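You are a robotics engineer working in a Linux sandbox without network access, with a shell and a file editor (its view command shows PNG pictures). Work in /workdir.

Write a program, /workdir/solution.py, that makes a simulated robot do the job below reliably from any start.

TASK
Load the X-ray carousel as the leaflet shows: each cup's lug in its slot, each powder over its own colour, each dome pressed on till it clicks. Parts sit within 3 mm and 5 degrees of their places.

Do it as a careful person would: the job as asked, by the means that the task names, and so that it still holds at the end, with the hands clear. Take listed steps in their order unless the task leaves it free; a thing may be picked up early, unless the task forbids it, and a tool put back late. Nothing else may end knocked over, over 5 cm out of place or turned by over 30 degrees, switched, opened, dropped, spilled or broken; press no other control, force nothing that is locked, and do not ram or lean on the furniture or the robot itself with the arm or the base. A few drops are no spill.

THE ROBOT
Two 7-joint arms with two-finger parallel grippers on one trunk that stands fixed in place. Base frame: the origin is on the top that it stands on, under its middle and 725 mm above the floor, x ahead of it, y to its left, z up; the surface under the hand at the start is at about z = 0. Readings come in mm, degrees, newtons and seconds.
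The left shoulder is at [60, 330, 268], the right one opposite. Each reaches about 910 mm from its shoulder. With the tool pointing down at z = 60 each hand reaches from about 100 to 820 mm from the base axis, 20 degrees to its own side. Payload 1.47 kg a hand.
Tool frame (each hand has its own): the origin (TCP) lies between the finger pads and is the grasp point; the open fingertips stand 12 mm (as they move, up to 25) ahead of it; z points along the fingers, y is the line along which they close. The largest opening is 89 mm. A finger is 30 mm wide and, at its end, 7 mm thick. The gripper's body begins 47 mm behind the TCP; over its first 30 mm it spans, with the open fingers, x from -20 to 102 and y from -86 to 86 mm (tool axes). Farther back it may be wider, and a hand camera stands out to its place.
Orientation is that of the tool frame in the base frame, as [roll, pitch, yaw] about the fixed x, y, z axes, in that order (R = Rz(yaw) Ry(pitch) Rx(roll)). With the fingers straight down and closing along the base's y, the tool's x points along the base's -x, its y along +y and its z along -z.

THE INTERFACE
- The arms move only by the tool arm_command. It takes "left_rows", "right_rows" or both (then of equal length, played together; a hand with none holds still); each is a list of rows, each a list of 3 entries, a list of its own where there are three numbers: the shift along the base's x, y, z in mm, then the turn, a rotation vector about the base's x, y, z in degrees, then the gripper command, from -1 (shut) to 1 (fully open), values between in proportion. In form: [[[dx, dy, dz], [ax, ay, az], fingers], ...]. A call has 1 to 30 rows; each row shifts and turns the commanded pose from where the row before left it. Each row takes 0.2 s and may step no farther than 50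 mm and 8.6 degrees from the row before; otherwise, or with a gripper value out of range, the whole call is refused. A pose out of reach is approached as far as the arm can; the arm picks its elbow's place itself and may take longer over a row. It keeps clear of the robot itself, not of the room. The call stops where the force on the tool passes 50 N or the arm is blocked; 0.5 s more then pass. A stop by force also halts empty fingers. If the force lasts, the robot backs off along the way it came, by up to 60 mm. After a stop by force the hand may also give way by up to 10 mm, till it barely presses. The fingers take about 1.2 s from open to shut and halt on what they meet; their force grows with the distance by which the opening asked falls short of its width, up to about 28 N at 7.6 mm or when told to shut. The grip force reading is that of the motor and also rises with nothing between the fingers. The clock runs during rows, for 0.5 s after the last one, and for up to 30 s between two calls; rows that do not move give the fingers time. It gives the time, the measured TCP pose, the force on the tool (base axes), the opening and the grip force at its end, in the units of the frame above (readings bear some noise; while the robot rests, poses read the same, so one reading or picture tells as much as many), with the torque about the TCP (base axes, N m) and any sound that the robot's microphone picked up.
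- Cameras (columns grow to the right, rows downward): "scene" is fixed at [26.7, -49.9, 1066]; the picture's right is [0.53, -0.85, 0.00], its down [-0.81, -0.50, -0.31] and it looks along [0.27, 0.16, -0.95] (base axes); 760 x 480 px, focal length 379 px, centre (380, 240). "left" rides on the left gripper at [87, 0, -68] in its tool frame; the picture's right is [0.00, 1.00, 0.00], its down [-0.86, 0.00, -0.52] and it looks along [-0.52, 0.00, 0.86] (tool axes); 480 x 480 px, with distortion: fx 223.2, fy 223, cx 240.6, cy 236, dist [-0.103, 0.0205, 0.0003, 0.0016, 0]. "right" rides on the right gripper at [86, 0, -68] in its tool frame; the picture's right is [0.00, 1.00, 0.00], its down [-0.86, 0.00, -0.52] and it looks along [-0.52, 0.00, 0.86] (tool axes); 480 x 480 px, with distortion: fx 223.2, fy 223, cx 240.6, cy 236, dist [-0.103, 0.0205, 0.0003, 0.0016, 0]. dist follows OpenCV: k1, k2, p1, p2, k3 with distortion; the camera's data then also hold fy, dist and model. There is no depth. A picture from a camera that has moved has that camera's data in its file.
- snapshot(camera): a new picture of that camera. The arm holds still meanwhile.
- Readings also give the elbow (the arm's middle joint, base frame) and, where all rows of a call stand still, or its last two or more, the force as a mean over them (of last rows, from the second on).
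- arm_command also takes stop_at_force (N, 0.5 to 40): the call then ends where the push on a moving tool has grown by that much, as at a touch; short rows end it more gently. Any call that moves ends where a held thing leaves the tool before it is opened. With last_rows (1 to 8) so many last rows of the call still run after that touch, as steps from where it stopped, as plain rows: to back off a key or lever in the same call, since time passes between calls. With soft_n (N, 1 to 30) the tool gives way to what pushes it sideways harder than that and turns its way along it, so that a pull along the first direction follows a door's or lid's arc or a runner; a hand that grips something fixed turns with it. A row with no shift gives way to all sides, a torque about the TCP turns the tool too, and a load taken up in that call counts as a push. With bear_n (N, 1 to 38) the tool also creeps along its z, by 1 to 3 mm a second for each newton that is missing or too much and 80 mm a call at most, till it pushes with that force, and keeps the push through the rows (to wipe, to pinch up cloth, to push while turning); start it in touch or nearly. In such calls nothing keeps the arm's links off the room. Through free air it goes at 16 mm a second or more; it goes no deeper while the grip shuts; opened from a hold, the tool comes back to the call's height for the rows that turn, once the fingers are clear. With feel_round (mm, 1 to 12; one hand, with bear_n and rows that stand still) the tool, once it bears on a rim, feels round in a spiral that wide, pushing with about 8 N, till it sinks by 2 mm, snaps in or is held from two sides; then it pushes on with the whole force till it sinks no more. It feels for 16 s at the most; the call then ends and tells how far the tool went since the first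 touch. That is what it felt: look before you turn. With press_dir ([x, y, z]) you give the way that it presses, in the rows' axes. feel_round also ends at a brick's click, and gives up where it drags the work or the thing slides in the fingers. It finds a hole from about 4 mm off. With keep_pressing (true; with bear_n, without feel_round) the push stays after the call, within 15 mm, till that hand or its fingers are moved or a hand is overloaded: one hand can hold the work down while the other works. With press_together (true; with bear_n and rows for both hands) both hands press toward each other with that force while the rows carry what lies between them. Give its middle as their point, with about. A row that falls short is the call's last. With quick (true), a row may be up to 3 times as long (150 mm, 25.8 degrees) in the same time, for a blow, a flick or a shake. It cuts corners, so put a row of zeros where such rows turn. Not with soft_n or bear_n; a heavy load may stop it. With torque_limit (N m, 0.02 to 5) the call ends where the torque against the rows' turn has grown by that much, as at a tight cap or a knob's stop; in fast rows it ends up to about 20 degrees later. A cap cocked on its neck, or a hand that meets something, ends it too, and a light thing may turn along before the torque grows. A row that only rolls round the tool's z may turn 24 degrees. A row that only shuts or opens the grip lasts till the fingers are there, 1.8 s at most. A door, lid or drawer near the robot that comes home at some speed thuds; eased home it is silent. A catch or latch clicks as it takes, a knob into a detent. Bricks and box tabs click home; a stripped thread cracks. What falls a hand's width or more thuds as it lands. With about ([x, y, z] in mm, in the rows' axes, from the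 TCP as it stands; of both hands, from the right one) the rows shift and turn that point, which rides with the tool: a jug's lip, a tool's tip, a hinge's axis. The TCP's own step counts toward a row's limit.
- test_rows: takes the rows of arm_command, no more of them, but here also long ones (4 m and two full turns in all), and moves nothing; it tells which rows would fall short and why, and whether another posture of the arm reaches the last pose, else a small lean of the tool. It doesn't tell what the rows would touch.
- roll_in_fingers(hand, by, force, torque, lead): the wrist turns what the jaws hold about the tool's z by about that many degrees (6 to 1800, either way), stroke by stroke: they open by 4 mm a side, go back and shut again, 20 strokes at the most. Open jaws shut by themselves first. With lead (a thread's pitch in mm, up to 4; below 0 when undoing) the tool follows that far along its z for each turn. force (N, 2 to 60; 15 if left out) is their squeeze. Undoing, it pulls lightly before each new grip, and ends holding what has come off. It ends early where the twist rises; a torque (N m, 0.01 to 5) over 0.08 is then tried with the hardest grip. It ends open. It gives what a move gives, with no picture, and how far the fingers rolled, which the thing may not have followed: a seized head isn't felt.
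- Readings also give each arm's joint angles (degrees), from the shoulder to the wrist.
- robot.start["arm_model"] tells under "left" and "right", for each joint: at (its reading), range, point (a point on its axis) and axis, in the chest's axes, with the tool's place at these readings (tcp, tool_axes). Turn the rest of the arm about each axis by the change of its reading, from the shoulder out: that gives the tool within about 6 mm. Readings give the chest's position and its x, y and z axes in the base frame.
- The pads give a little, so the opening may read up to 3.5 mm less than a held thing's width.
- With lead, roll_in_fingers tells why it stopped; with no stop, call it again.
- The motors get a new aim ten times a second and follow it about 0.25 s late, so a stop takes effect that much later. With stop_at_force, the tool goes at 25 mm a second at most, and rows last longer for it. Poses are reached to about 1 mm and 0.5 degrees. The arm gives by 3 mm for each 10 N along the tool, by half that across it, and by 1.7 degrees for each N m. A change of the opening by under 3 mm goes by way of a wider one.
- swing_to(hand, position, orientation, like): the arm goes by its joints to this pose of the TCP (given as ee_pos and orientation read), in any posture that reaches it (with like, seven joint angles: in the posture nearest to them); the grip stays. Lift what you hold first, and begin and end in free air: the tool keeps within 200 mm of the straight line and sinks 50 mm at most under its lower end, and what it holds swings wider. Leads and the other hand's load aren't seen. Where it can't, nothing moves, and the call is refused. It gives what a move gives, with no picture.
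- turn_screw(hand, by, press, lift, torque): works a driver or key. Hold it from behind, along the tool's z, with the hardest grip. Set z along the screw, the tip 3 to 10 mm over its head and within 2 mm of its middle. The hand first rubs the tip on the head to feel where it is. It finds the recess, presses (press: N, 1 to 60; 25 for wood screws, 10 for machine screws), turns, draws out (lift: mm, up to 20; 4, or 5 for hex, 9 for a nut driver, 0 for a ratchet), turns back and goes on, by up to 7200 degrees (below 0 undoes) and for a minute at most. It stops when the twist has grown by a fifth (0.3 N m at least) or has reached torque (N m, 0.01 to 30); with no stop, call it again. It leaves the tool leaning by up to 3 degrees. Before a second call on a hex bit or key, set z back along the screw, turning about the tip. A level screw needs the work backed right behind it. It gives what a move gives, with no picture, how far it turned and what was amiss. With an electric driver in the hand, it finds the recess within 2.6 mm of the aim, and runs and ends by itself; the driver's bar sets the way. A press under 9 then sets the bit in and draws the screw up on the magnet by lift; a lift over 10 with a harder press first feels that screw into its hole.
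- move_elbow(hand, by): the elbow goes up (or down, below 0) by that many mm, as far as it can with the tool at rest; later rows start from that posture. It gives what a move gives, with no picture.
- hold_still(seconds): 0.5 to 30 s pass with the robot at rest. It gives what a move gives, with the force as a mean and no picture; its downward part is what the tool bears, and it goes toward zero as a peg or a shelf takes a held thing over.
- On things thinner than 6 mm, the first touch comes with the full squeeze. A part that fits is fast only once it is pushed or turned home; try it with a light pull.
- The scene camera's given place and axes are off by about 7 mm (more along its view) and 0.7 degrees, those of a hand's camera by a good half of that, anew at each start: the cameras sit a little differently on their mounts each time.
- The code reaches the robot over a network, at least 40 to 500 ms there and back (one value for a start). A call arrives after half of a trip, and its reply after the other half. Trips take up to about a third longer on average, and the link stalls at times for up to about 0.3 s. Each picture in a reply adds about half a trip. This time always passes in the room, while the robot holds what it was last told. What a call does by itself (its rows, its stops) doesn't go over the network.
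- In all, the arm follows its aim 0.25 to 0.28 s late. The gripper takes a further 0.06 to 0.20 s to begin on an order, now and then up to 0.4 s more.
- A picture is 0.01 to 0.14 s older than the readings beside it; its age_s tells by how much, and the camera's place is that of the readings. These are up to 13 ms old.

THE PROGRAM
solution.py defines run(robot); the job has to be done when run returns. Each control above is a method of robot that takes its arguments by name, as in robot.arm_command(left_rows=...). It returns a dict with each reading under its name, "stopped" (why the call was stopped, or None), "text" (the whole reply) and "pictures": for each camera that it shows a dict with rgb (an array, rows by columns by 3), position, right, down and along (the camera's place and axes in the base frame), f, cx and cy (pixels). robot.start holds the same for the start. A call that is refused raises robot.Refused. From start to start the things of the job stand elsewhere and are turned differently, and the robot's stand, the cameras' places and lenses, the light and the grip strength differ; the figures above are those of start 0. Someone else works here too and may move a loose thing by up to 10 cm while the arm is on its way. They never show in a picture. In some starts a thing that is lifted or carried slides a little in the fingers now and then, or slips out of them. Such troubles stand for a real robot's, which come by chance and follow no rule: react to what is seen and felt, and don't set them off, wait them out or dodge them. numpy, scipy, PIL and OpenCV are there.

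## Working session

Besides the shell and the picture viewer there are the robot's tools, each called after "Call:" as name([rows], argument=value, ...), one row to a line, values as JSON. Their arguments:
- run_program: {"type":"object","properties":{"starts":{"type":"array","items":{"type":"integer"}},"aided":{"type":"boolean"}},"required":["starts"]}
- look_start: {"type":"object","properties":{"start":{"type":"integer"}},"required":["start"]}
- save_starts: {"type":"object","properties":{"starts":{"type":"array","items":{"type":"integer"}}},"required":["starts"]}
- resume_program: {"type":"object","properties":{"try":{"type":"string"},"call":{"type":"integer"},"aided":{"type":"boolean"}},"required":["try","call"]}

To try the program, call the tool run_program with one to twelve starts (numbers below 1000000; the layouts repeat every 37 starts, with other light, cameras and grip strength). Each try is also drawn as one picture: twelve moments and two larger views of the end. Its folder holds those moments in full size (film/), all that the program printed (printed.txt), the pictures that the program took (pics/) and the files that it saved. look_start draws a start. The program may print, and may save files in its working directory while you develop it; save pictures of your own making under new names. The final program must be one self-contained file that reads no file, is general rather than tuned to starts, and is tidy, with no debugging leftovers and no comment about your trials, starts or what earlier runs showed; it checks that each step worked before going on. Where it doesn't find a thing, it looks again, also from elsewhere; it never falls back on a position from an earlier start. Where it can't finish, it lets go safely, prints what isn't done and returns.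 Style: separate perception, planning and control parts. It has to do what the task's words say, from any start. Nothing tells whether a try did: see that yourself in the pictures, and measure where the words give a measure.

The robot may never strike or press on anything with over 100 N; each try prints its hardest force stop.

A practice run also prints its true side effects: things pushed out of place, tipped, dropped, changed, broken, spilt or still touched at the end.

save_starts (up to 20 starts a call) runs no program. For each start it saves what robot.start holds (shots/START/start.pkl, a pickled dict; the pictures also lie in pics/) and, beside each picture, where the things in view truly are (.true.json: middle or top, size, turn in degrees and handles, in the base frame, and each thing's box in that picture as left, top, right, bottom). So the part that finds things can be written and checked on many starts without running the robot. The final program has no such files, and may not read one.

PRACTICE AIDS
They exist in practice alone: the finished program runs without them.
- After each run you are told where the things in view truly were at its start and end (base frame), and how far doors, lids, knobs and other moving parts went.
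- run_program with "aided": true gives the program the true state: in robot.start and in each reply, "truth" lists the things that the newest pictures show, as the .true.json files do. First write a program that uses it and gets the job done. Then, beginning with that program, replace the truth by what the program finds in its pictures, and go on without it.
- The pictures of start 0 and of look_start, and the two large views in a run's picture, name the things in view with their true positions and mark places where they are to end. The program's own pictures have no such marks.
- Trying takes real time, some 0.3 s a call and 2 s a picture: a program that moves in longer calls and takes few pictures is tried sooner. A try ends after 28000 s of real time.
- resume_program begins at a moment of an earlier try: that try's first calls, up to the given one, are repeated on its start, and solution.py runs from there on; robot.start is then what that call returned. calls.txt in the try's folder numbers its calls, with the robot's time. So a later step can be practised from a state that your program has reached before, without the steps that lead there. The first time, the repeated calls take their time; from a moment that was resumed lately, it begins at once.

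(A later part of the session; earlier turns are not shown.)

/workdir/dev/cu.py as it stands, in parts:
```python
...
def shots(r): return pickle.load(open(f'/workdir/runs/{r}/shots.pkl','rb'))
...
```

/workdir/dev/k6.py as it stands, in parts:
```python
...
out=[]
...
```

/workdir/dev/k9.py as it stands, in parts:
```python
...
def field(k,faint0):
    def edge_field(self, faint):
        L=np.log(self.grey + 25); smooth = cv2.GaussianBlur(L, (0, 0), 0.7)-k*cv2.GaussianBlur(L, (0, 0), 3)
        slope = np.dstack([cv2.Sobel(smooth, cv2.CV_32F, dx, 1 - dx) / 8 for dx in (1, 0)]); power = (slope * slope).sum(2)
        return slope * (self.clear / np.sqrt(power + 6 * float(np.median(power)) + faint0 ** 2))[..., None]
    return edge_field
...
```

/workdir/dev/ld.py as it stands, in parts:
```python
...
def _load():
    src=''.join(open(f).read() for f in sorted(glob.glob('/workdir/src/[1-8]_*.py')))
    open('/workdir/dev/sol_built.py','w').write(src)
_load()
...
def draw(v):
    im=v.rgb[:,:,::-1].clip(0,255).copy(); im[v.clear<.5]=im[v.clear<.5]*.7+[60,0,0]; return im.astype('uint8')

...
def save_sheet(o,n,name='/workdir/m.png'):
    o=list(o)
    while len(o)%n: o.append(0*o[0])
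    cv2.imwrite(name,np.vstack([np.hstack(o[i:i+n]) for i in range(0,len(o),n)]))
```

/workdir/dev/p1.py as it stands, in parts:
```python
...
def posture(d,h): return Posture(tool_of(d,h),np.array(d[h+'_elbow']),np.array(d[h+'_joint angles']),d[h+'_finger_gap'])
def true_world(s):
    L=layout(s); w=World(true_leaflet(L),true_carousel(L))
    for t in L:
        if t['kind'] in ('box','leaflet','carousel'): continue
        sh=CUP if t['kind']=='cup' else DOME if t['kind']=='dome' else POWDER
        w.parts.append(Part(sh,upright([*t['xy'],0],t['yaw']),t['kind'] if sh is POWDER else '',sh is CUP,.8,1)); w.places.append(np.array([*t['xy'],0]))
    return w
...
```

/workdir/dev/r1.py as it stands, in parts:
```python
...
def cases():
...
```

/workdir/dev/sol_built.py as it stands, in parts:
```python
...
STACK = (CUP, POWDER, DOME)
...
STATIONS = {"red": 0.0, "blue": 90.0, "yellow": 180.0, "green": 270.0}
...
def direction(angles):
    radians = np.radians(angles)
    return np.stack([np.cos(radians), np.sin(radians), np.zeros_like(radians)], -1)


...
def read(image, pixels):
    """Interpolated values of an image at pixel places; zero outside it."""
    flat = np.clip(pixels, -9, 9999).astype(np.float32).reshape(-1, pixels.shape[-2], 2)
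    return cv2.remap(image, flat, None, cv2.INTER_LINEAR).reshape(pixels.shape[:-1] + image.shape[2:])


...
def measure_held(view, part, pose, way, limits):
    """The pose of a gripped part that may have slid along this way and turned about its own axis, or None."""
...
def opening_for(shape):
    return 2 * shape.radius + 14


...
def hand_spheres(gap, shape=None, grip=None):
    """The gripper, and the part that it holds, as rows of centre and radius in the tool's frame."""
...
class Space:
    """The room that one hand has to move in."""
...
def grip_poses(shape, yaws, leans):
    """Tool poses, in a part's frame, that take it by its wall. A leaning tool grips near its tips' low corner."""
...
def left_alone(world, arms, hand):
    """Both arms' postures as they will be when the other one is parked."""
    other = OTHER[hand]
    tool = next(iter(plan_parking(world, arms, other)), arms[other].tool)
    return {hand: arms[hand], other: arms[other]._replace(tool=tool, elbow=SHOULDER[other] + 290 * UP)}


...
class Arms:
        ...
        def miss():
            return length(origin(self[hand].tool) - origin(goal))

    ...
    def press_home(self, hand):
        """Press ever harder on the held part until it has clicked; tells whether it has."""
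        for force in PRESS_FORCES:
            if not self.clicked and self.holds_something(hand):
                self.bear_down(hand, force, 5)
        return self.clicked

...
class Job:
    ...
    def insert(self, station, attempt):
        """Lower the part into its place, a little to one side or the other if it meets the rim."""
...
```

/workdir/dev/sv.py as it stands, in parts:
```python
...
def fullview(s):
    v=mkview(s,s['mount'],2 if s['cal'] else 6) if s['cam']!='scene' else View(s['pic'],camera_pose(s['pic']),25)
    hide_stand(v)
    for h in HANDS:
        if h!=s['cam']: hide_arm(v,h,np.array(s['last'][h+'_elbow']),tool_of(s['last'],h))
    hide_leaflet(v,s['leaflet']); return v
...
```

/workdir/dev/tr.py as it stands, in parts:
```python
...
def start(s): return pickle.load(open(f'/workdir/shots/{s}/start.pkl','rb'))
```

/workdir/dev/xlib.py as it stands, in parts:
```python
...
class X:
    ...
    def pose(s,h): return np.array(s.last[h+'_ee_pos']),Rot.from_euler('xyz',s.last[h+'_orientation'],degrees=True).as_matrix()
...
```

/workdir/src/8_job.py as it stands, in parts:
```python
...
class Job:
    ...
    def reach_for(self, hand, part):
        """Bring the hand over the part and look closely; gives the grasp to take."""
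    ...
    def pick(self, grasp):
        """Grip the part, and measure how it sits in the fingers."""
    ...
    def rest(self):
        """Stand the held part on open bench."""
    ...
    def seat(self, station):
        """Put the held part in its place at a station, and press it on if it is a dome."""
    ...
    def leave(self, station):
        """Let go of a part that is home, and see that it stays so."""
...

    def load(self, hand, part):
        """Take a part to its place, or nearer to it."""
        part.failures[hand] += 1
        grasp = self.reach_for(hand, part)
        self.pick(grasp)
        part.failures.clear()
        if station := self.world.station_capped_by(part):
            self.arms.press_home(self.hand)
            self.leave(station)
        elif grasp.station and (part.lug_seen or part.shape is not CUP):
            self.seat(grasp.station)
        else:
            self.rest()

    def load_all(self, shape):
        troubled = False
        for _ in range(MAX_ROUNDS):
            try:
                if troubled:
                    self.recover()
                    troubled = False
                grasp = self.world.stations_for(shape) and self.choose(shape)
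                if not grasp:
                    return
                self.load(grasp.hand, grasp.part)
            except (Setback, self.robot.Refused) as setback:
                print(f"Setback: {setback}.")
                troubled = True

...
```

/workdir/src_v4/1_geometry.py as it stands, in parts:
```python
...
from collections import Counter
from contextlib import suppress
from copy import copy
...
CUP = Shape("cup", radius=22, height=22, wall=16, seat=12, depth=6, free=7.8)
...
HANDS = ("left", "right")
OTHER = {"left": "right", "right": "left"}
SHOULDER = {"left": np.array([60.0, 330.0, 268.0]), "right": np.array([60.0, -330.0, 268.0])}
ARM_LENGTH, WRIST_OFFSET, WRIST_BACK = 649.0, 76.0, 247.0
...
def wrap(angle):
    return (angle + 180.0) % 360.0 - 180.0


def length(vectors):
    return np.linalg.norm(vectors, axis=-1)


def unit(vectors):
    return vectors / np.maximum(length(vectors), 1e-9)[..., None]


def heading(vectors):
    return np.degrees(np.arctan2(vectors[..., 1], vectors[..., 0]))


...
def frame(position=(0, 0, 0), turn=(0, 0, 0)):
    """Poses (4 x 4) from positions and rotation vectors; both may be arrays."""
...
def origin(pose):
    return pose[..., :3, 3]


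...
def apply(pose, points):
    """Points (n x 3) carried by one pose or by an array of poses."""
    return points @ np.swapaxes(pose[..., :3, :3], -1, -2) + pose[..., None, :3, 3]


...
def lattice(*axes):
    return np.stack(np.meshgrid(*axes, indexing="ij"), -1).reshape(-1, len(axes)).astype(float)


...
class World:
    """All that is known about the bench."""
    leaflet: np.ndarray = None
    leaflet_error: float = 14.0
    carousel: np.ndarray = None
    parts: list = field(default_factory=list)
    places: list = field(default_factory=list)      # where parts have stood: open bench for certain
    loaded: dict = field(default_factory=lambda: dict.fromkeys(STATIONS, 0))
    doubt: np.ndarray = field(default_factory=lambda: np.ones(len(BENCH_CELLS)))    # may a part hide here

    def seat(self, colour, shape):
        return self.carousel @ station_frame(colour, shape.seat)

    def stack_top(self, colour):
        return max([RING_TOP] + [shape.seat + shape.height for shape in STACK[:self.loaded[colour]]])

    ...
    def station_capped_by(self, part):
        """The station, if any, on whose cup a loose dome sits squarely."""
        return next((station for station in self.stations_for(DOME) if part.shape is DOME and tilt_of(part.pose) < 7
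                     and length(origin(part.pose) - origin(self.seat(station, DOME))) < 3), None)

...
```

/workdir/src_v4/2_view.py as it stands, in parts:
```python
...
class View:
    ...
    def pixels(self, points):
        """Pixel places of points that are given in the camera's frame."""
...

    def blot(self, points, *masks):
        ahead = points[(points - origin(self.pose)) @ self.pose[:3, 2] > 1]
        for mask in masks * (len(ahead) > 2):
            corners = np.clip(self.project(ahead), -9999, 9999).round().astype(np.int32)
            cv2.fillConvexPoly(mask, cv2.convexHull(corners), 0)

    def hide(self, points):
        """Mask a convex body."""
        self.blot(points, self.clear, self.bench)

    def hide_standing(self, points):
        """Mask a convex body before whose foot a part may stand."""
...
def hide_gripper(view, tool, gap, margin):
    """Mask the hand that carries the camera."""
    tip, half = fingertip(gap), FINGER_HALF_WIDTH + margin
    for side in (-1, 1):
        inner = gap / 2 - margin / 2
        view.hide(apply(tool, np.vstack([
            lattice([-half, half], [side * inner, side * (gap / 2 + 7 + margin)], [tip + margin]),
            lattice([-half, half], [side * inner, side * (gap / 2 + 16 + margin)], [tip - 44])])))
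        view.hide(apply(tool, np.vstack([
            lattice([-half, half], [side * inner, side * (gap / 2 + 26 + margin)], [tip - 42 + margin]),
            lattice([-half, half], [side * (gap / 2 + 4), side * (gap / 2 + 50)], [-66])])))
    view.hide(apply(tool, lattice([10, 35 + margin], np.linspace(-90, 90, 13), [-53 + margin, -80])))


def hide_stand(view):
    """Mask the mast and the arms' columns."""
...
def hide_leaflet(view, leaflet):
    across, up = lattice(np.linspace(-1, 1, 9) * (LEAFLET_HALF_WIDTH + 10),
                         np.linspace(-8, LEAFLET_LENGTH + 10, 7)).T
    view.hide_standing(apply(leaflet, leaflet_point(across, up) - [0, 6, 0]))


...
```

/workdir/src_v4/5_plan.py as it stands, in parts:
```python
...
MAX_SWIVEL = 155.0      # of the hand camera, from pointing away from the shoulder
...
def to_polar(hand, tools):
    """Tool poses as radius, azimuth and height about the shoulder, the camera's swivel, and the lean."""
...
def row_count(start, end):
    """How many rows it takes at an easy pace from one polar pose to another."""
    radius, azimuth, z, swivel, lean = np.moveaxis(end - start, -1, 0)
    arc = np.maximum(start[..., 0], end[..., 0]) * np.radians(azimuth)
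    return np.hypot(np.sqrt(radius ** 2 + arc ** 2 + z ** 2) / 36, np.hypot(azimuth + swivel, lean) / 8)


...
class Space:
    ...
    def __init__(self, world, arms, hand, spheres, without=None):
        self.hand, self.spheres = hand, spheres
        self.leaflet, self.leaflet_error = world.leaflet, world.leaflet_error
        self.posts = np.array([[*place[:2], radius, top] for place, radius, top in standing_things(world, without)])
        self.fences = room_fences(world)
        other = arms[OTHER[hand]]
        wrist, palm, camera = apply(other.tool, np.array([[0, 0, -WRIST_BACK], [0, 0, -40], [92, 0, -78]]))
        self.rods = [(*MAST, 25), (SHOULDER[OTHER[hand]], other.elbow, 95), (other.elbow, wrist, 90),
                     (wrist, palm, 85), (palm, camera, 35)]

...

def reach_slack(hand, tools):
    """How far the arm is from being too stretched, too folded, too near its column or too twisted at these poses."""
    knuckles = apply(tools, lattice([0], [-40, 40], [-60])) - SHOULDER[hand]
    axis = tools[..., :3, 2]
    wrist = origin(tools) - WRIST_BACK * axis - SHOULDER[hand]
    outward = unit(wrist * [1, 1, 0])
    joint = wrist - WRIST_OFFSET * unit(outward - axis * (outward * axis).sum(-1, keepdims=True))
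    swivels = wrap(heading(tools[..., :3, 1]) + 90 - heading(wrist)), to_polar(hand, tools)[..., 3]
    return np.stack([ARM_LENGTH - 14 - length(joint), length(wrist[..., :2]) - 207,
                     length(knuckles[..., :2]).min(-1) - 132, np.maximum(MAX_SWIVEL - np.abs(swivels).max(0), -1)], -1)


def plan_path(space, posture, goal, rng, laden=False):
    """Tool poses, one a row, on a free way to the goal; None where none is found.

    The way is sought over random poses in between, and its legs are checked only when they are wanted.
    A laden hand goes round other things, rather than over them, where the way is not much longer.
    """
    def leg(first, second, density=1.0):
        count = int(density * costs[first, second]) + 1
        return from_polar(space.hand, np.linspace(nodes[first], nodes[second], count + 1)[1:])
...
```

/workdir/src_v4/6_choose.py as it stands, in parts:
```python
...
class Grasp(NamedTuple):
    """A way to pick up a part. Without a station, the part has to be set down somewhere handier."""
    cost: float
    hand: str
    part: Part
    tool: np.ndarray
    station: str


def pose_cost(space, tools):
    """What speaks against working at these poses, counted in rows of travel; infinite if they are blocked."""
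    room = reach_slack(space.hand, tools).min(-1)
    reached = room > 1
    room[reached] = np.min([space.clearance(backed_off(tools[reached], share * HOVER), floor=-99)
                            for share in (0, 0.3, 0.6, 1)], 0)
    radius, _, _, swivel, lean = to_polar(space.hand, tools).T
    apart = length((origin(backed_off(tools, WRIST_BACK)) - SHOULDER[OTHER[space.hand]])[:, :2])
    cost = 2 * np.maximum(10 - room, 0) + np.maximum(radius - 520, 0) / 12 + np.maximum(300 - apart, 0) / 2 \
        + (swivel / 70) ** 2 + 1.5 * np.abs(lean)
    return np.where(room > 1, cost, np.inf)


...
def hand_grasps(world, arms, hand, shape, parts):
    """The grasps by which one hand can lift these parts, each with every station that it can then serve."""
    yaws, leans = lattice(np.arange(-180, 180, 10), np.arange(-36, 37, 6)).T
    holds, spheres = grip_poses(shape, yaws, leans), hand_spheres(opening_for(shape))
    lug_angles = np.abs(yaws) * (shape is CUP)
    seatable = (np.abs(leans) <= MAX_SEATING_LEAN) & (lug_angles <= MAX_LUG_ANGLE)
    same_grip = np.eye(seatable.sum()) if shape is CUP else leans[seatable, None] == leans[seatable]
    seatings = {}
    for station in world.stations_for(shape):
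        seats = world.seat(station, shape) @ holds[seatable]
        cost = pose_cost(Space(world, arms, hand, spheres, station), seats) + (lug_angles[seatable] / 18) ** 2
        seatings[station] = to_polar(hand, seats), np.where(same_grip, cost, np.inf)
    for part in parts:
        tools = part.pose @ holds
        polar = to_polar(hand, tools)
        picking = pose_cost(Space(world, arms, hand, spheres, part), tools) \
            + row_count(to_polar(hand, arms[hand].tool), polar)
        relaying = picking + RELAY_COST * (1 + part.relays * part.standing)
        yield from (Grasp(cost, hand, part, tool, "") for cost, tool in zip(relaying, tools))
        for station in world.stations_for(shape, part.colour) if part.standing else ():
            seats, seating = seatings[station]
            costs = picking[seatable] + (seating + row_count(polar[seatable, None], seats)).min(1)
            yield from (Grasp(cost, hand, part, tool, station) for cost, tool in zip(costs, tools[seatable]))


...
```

View /workdir/m.png

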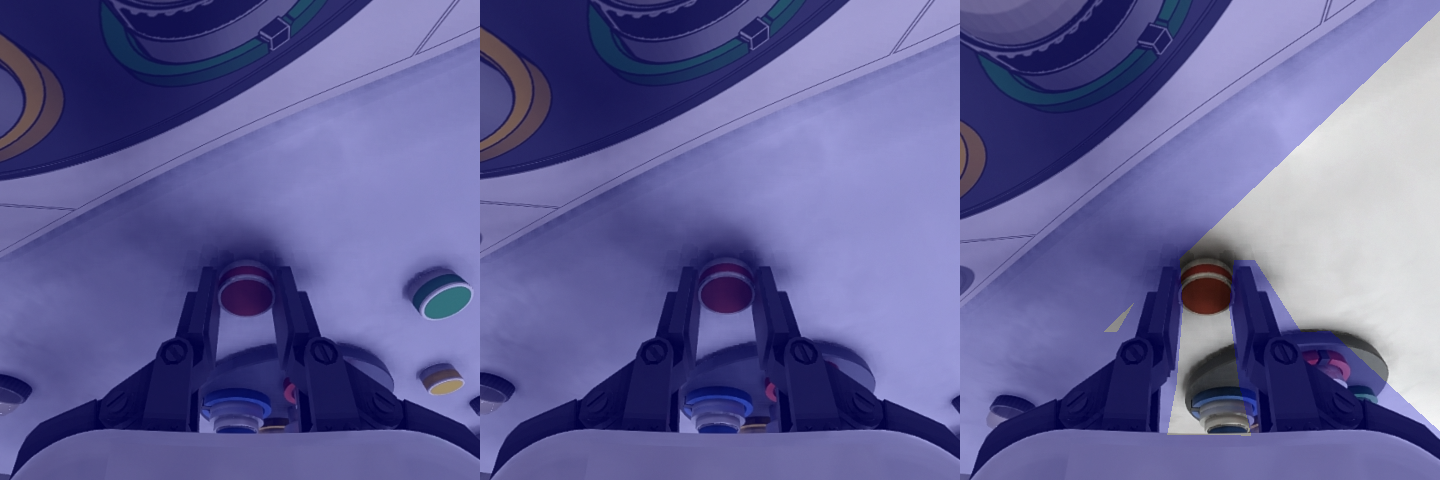

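```bash
cd /workdir && cat > dev/x.py <<'EOF'
import sys
sys.path.insert(0,'/workdir/dev'); from ed import *
cut('2_view.py', "    def blot(self", "    def hide(self", '''    def blot(self, points, *masks):
        """Strike a convex body from these masks. The lens bends its border, which is therefore drawn in short steps."""
        rays = unit((points - origin(self.pose)) @ self.pose[:3, :3])
        rays = rays[rays[:, 2] > 0.01]
        if len(rays) > 2:
            corners = rays[cv2.convexHull(np.float32(rays[:, :2] / rays[:, 2:]), returnPoints=False).ravel()]
            border = self.pixels(np.linspace(corners, np.roll(corners, -1, 0), 12, axis=1).reshape(-1, 3))
            for mask in masks:
                cv2.fillPoly(mask, [border.clip(-9999, 9999).round().astype(np.int32)], 0)

''')
rep('2_view.py', "lattice([10, 35 + margin], np.linspace(-90, 90, 13), [-53 + margin, -80])", "lattice([10, 35 + margin], [-90, 90], [-53 + margin, -80])")
rep('1_geometry.py', """    loaded: dict = field(""", """    tries: list = field(default_factory=list)       # hands and poses that have failed to seat the next part
    loaded: dict = field(""")
cut('5_plan.py', "def reach_slack", "def plan_path", '''def reach_slack(hand, tools):
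    """How far the arm is from being too stretched, too folded, too near a column or too twisted at these poses."""
    def spacing(points, side):
        return length((points - SHOULDER[side])[..., :2])

    knuckles, axis = apply(tools, lattice([0], [-40, 40], [-60])), tools[..., :3, 2]
    wrist = origin(tools) - WRIST_BACK * axis
    outward = unit((wrist - SHOULDER[hand]) * [1, 1, 0])
    joint = wrist - WRIST_OFFSET * unit(outward - axis * (outward * axis).sum(-1, keepdims=True))
    swivels = wrap(heading(tools[..., :3, 1]) + 90 - heading(outward)), to_polar(hand, tools)[..., 3]
    return np.stack([ARM_LENGTH - 14 - length(joint - SHOULDER[hand]),
                     spacing(wrist, hand) - 207, spacing(wrist, OTHER[hand]) - 195,
                     *(spacing(knuckles, side).min(-1) - 132 for side in HANDS),
                     np.maximum(MAX_SWIVEL - np.abs(swivels).max(0), -1)], -1)


''')
EOF
python3 dev/x.py; cd dev; sed -i 's/World(true_leaflet(L),true_carousel(L))/World(true_leaflet(L),carousel=true_carousel(L))/' p1.py; cat > r3.py <<'EOF'
from r1 import *
from sv import fullview
L=shots('022_start210')[5]['leaflet']; o=[]
for v,part,tool,grip in cases():
    t=time.time(); hide_stand(v); hide_leaflet(v,L); print(time.time()-t, measure_held(v,part,tool@grip,unit(tool[:3,0]*[1,1,0]),(-12,12)) is not None); o.append(draw(v))
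Sx=shots('022_start211')
o+=[cv2.resize(draw(fullview(Sx[i])),(480,480)) for i in (1,12,30,35,48,59)]
save_sheet(o,3)
EOF
python3 r3.py; python3 p1.py 26 27
```

```text
0.003142833709716797 True
0.0030562877655029297 True
0.002939462661743164 True
26 10 -60 r r r[c[80,-134]6] r-24 l-18 r r r18 r12 r r r12 r18 1.2 0.9
```

View /workdir/m.png

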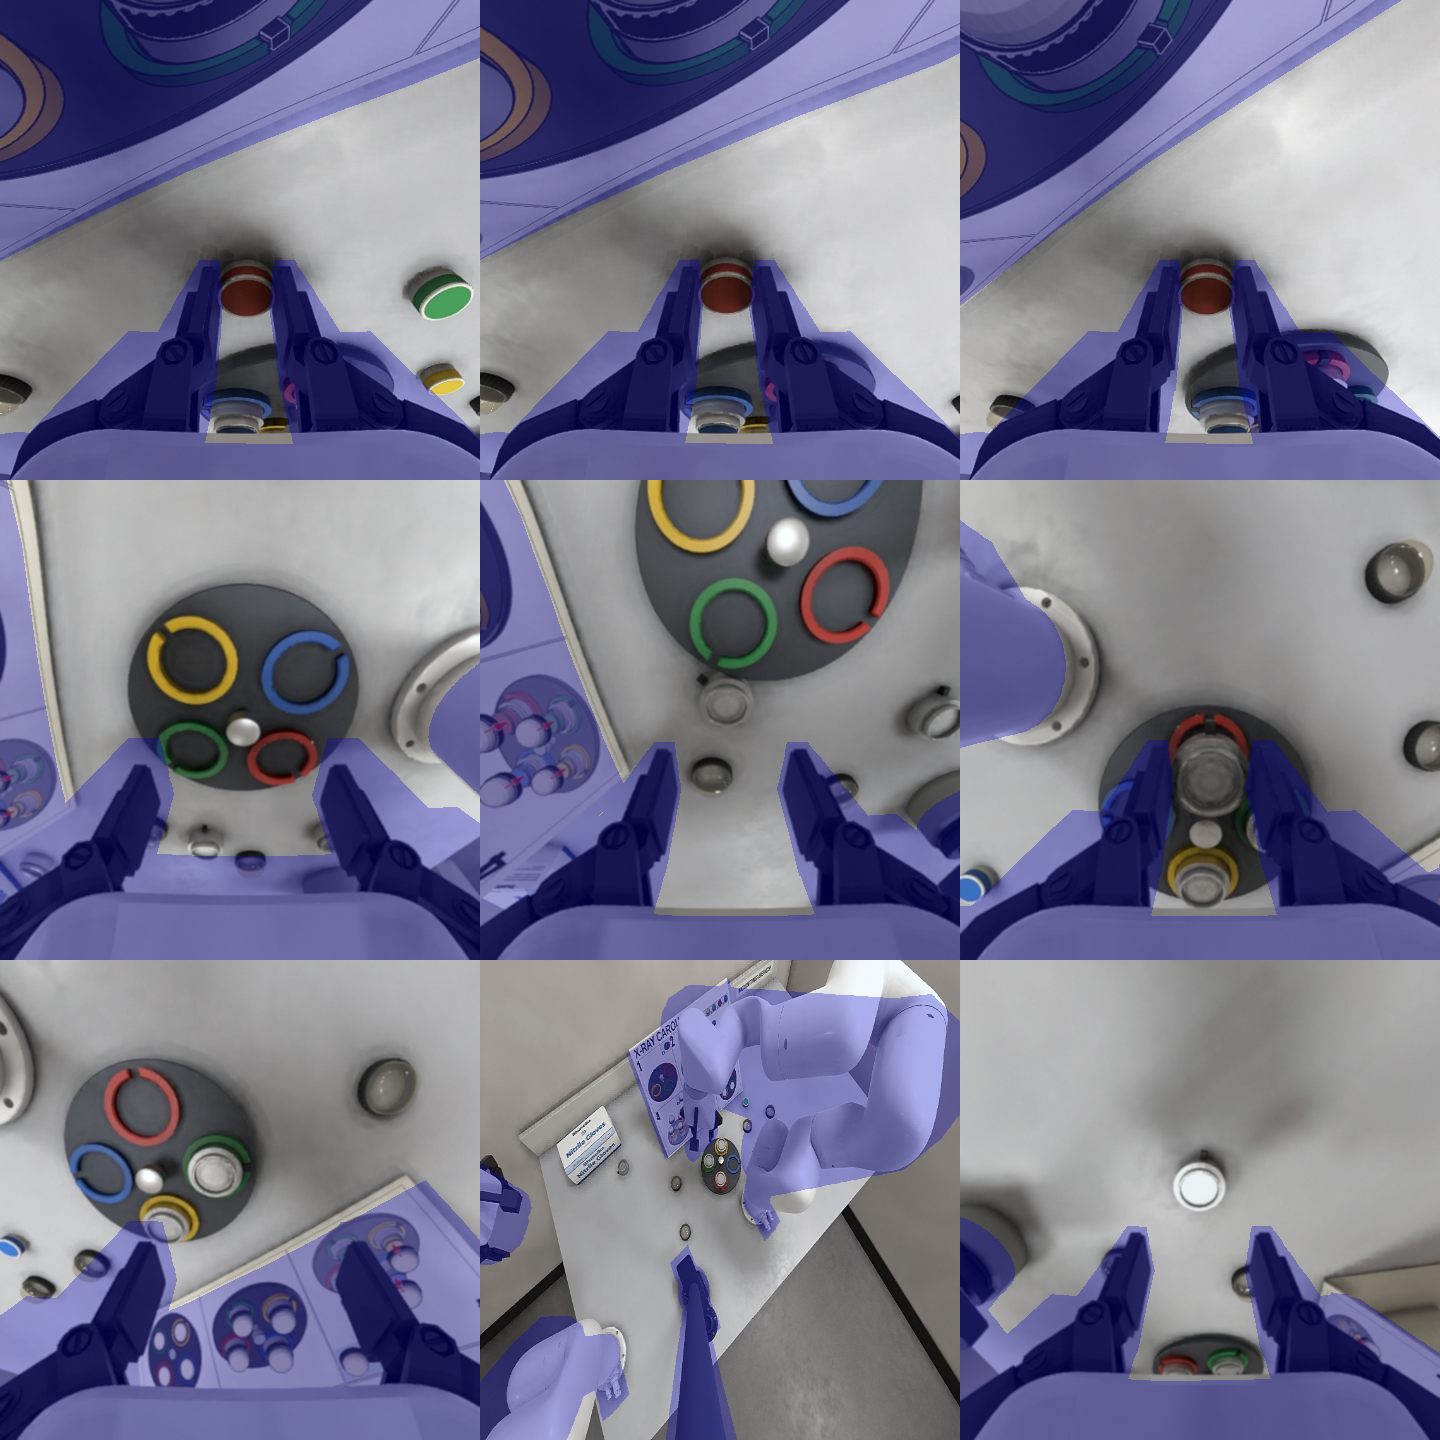

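```bash
cd /workdir && cat > dev/x.py <<'EOF'
import sys
sys.path.insert(0,'/workdir/dev'); from ed import *
rep('2_view.py', "lattice([10, 35 + margin], [-90, 90], [-53 + margin, -80])", "lattice([10, 36 + margin], [-90, 90], [-52 + margin, -80])",
 '"""Strike a convex body from these masks. The lens bends its border, which is therefore drawn in short steps."""',
 '"""Strike a convex body from these masks. The lens bends its border, so that is drawn in short steps."""')
rep('1_geometry.py', """    tries: list = field(default_factory=list)       # hands and poses that have failed to seat the next part
""", """    mishaps: list = field(default_factory=list)     # hands and tool poses with which a step has failed
""")
rep('5_plan.py', """        self.hand, self.spheres = hand, spheres
""", """        self.hand, self.spheres = hand, spheres
        self.mishaps = [tool for side, tool in world.mishaps if side == hand]
""")
rep('6_choose.py', '''    """A way to pick up a part. Without a station, the part has to be set down somewhere handier."""''',
 '''    """A way to pick up a part and seat it. Without a station, the part has to be set down somewhere handier."""''',
"""    station: str


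def pose_cost""", """    station: str = ""
    seating: np.ndarray = None


def likeness(tools, other):
    \"\"\"How much (up to 1) these tool poses are like another, by the place of a mark on the wrist's side.\"\"\"
    mark = frame([30, 0, -WRIST_BACK])
    return np.exp(-(length(origin(tools @ mark) - origin(other @ mark)) / 30) ** 2)


def pose_cost""",
"""    cost = 2 * np.maximum(10 - room, 0)""", """    mishaps = sum(likeness(tools, other) for other in space.mishaps)
    cost = 2 * np.maximum(10 - room, 0)""",
"""+ (swivel / 70) ** 2 + 1.5 * np.abs(lean)
""", """+ (swivel / 70) ** 2 + 1.5 * np.abs(lean) + 60 * np.maximum(mishaps - 1, 0)
""",
"""        seatings[station] = to_polar(hand, seats), np.where(same_grip, cost, np.inf)""",
"""        seatings[station] = seats, np.where(same_grip, cost, np.inf)""",
"""Grasp(cost, hand, part, tool, "") for""", """Grasp(cost, hand, part, tool) for""",
"""            costs = picking[seatable] + (seating + row_count(polar[seatable, None], seats)).min(1)
            yield from (Grasp(cost, hand, part, tool, station) for cost, tool in zip(costs, tools[seatable]))
""", """            costs = picking[seatable, None] + row_count(polar[seatable, None], to_polar(hand, seats)) + seating
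            yield from (Grasp(row.min(), hand, part, tool, station, seats[row.argmin()])
                        for row, tool in zip(costs, tools[seatable]))
""")
cut('8_job.py', "    def load(self, hand, part):", "    def load_all", '''    @contextmanager
    def working_at(self, tool):
        """Remember a pose at which a step fails, so that it is done another way if that happens again."""
        try:
            yield
        except Setback:
            self.world.mishaps.append((self.hand, tool))
            raise

    def load(self, hand, part):
        """Take a part to its place, or nearer to it."""
        part.failures[hand] += 1
        grasp = self.reach_for(hand, part)
        with self.working_at(grasp.tool):
            self.pick(grasp)
        part.failures.clear()
        if station := self.world.station_capped_by(part):
            self.arms.press_home(self.hand)
            self.leave(station)
        elif grasp.station and (part.lug_seen or part.shape is not CUP):
            with self.working_at(grasp.seating):
                self.seat(grasp.station)
        else:
            self.rest()

''')
rep('1_geometry.py', "from contextlib import suppress", "from contextlib import contextmanager, suppress")
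EOF
python3 dev/x.py; dev/mk.sh; cd dev; (python3 p1.py 0 19 > a.txt & sleep 2; python3 p1.py 19 37 > b.txt; wait); cat a.txt b.txt
```

```text
2084 solution.py
long lines: []
0 60 -20 l l l6 l l6 l l6 l l l l 0.2 1.1
1 60 -20 l l l l[c[64,221]30] l l l l r12 r r6 l l 0.8 1.2
2 20 -60 l r12 r-24 l-18 l-6 r6 r6 r24 r r r l 0.1 1.1
3 40 -50 l l l l-24 r r r r[p[118,-400]36] r r l l r18 0.1 1.3
4 -10 -60 l r r-24 r r r r r r r r 0.1 1.0
5 60 -10 l l l l18 l l l l l l l l 0.1 1.3
6 60 -10 l l l l l l12 l24 l[p[161,326]30] l l l l l12 0.2 1.0
7 -10 -60 l l r r12 r r r r r r r 0.1 1.0
8 20 -60 l l r r[c[102,62]24] r r r r12 r12 r r r l12 0.4 1.0
9 -10 -60 l l r r[c[50,-217]24] r r r r r r r r l24 0.1 1.0
10 60 -20 l l l6 l[c[135,426]24] l l l l l6 l l l l6 0.4 1.0
11 60 -20 l l l-12 l[c[73,213]24] l l l l r r l l r24 0.2 1.2
12 -10 -60 l l r6 r-18 r r r r r r r6 r6 0.1 0.9
13 60 0 l l l-6 l l l l l l l l l 0.1 1.2
14 60 -20 l l l l-12 l l l l l l r r24 0.1 1.2
15 60 -20 l l l l l l l l-6 l l l l12 0.1 1.1
16 60 20 l l l l[c[164,292]24] l l l l12 l l l 0.1 0.9
17 60 -20 l l l l18 l l r r18 r r l l-24 0.1 1.0
18 60 10 l l l l[c[817,337]-18] l l l l-6 l6 l l l12 l-12 0.1 1.1
19 60 -20 l l l l l l l r r r l 0.1 1.2
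20 50 -40 l l l-6 l[c[257,379]-6] l-12 l l r12 r24 r r l r6 0.2 1.1
21 50 -40 l l l-12 l l l l r12 r r r12 l-6 0.3 1.2
22 60 10 l l l l l l6 r r r l l6 l-18 0.1 1.2
23 40 -50 l l l-18 l18 l l r6 r12 r r r l-6 0.1 1.0
24 60 -10 l l l-6 l[c[49,450]24] l-12 l l l6 l12 l l l12 l6 0.3 1.1
25 60 -10 l l l l l l l l l l24 l24 0.1 1.2
26 10 -60 r r r[c[80,-134]6] r-24 l-18 r r r18 r12 r r r12 r18 0.5 0.8
27 0 -60 r r r-6 r-18 r r12 r[p[115,-253]36] r r r r-6 r12 0.1 1.0
28 50 -40 l l6 l l6 l l l r r r r l 0.1 1.1
29 60 -10 l l l l-12 l l r l24 l l l l6 0.2 1.0
30 60 10 l l l-12 l24 l12 l l6 l l l6 l12 0.6 1.0
31 10 -60 l l l l18 l r r-6 r6 r r l6 r24 0.1 1.1
32 60 10 l l l l-12 l l l12 l24 l l l l24 0.3 1.0
33 60 -30 l l l l l l l l l l l6 l6 0.1 1.2
34 60 -10 l l l6 l18 l l l12 r12 r r l l24 0.1 1.1
35 30 -60 l l l l l l r r18 r r l l18 0.2 1.0
36 60 -30 l l l18 l l l24 r6 r r6 l l 0.1 1.1
```

```bash
cd /workdir/dev && cat > p5.py <<'EOF'
from p1 import *
rng=np.random.default_rng(1); tot=bad=0
for s in range(int(sys.argv[1]),int(sys.argv[2])):
    d=start(s); w=true_world(s); arms={h:posture(d,h) for h in HANDS}; C=w.carousel; out=[]
    A={h:left_alone(w,arms,h) for h in HANDS}; P=list(w.parts); n=0
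    for k in range(60):
        c=frame(rng.uniform(30,100)*direction(rng.uniform(0,360)))@C; p=origin(c)
        if min(length((p-origin(q.pose))[:2])-q.shape.radius for q in P)<92 or min(length((p-sh)[:2]) for sh in SHOULDER.values())<88+66 or length(p[:2])<88+50 or ((p-origin(w.leaflet))@w.leaflet[:3,1])>-95: continue
        n+=1
        if n>6: break
        w.carousel=c; tot+=1; miss=[]; w.parts=[]
        for i,sh in enumerate(STACK):
            yaws,leans=lattice(np.arange(-60,61,10) if sh is CUP else np.arange(-180,180,10),np.arange(-24,25,6)).T; H=grip_poses(sh,yaws,leans)
            for st in STATIONS:
                w.loaded=dict.fromkeys(STATIONS,i+1); w.loaded[st]=i
                if not any(np.isfinite(pose_cost(Space(w,A[h],h,hand_spheres(opening_for(sh)),st),w.seat(st,sh)@H)).any() for h in HANDS): miss.append(sh.name[0]+st[0])
        if miss: bad+=1; out.append(f'{p[:2].round()} {miss}')
    print(s,n,out)
print(bad,tot)
EOF
(python3 p5.py 0 19 > a.txt & sleep 2; python3 p5.py 19 37 > b.txt; wait); cat a.txt b.txt | grep -v "\[\]$"; cd ..; for f in runs/0{1,2}*/log.txt; do python3 - $f <<'EOF'
import sys,re
t=open(sys.argv[1]).read(); m=re.findall(r'carousel \[ *([-\d.]+) +([-\d.]+)',t); c=re.findall(r'calibrate -> \[[^]]*\] \[ *([-\d.]+) +([-\d.]+)',t)
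if m and c:
    a,b=c[0],m[-1]; d=((float(a[0])-float(b[0]))**2+(float(a[1])-float(b[1]))**2)**.5
    if d>10: print(sys.argv[1],a,b,round(d))
EOF
done; ls -d runs/0{1,2}*/ | wc -l
```

```text
10 7 ["[199. 246.] ['cy']"]
1 114
24 7 ["[219. 284.] ['cy']"]
26 7 ["[ 208. -268.] ['cb']", "[ 209. -259.] ['cb']"]
27 7 ["[ 208. -393.] ['cr', 'cb']"]
4 108
runs/012_start40/log.txt ('268.6', '-117.3') ('243.9', '-101.2') 29
79
```

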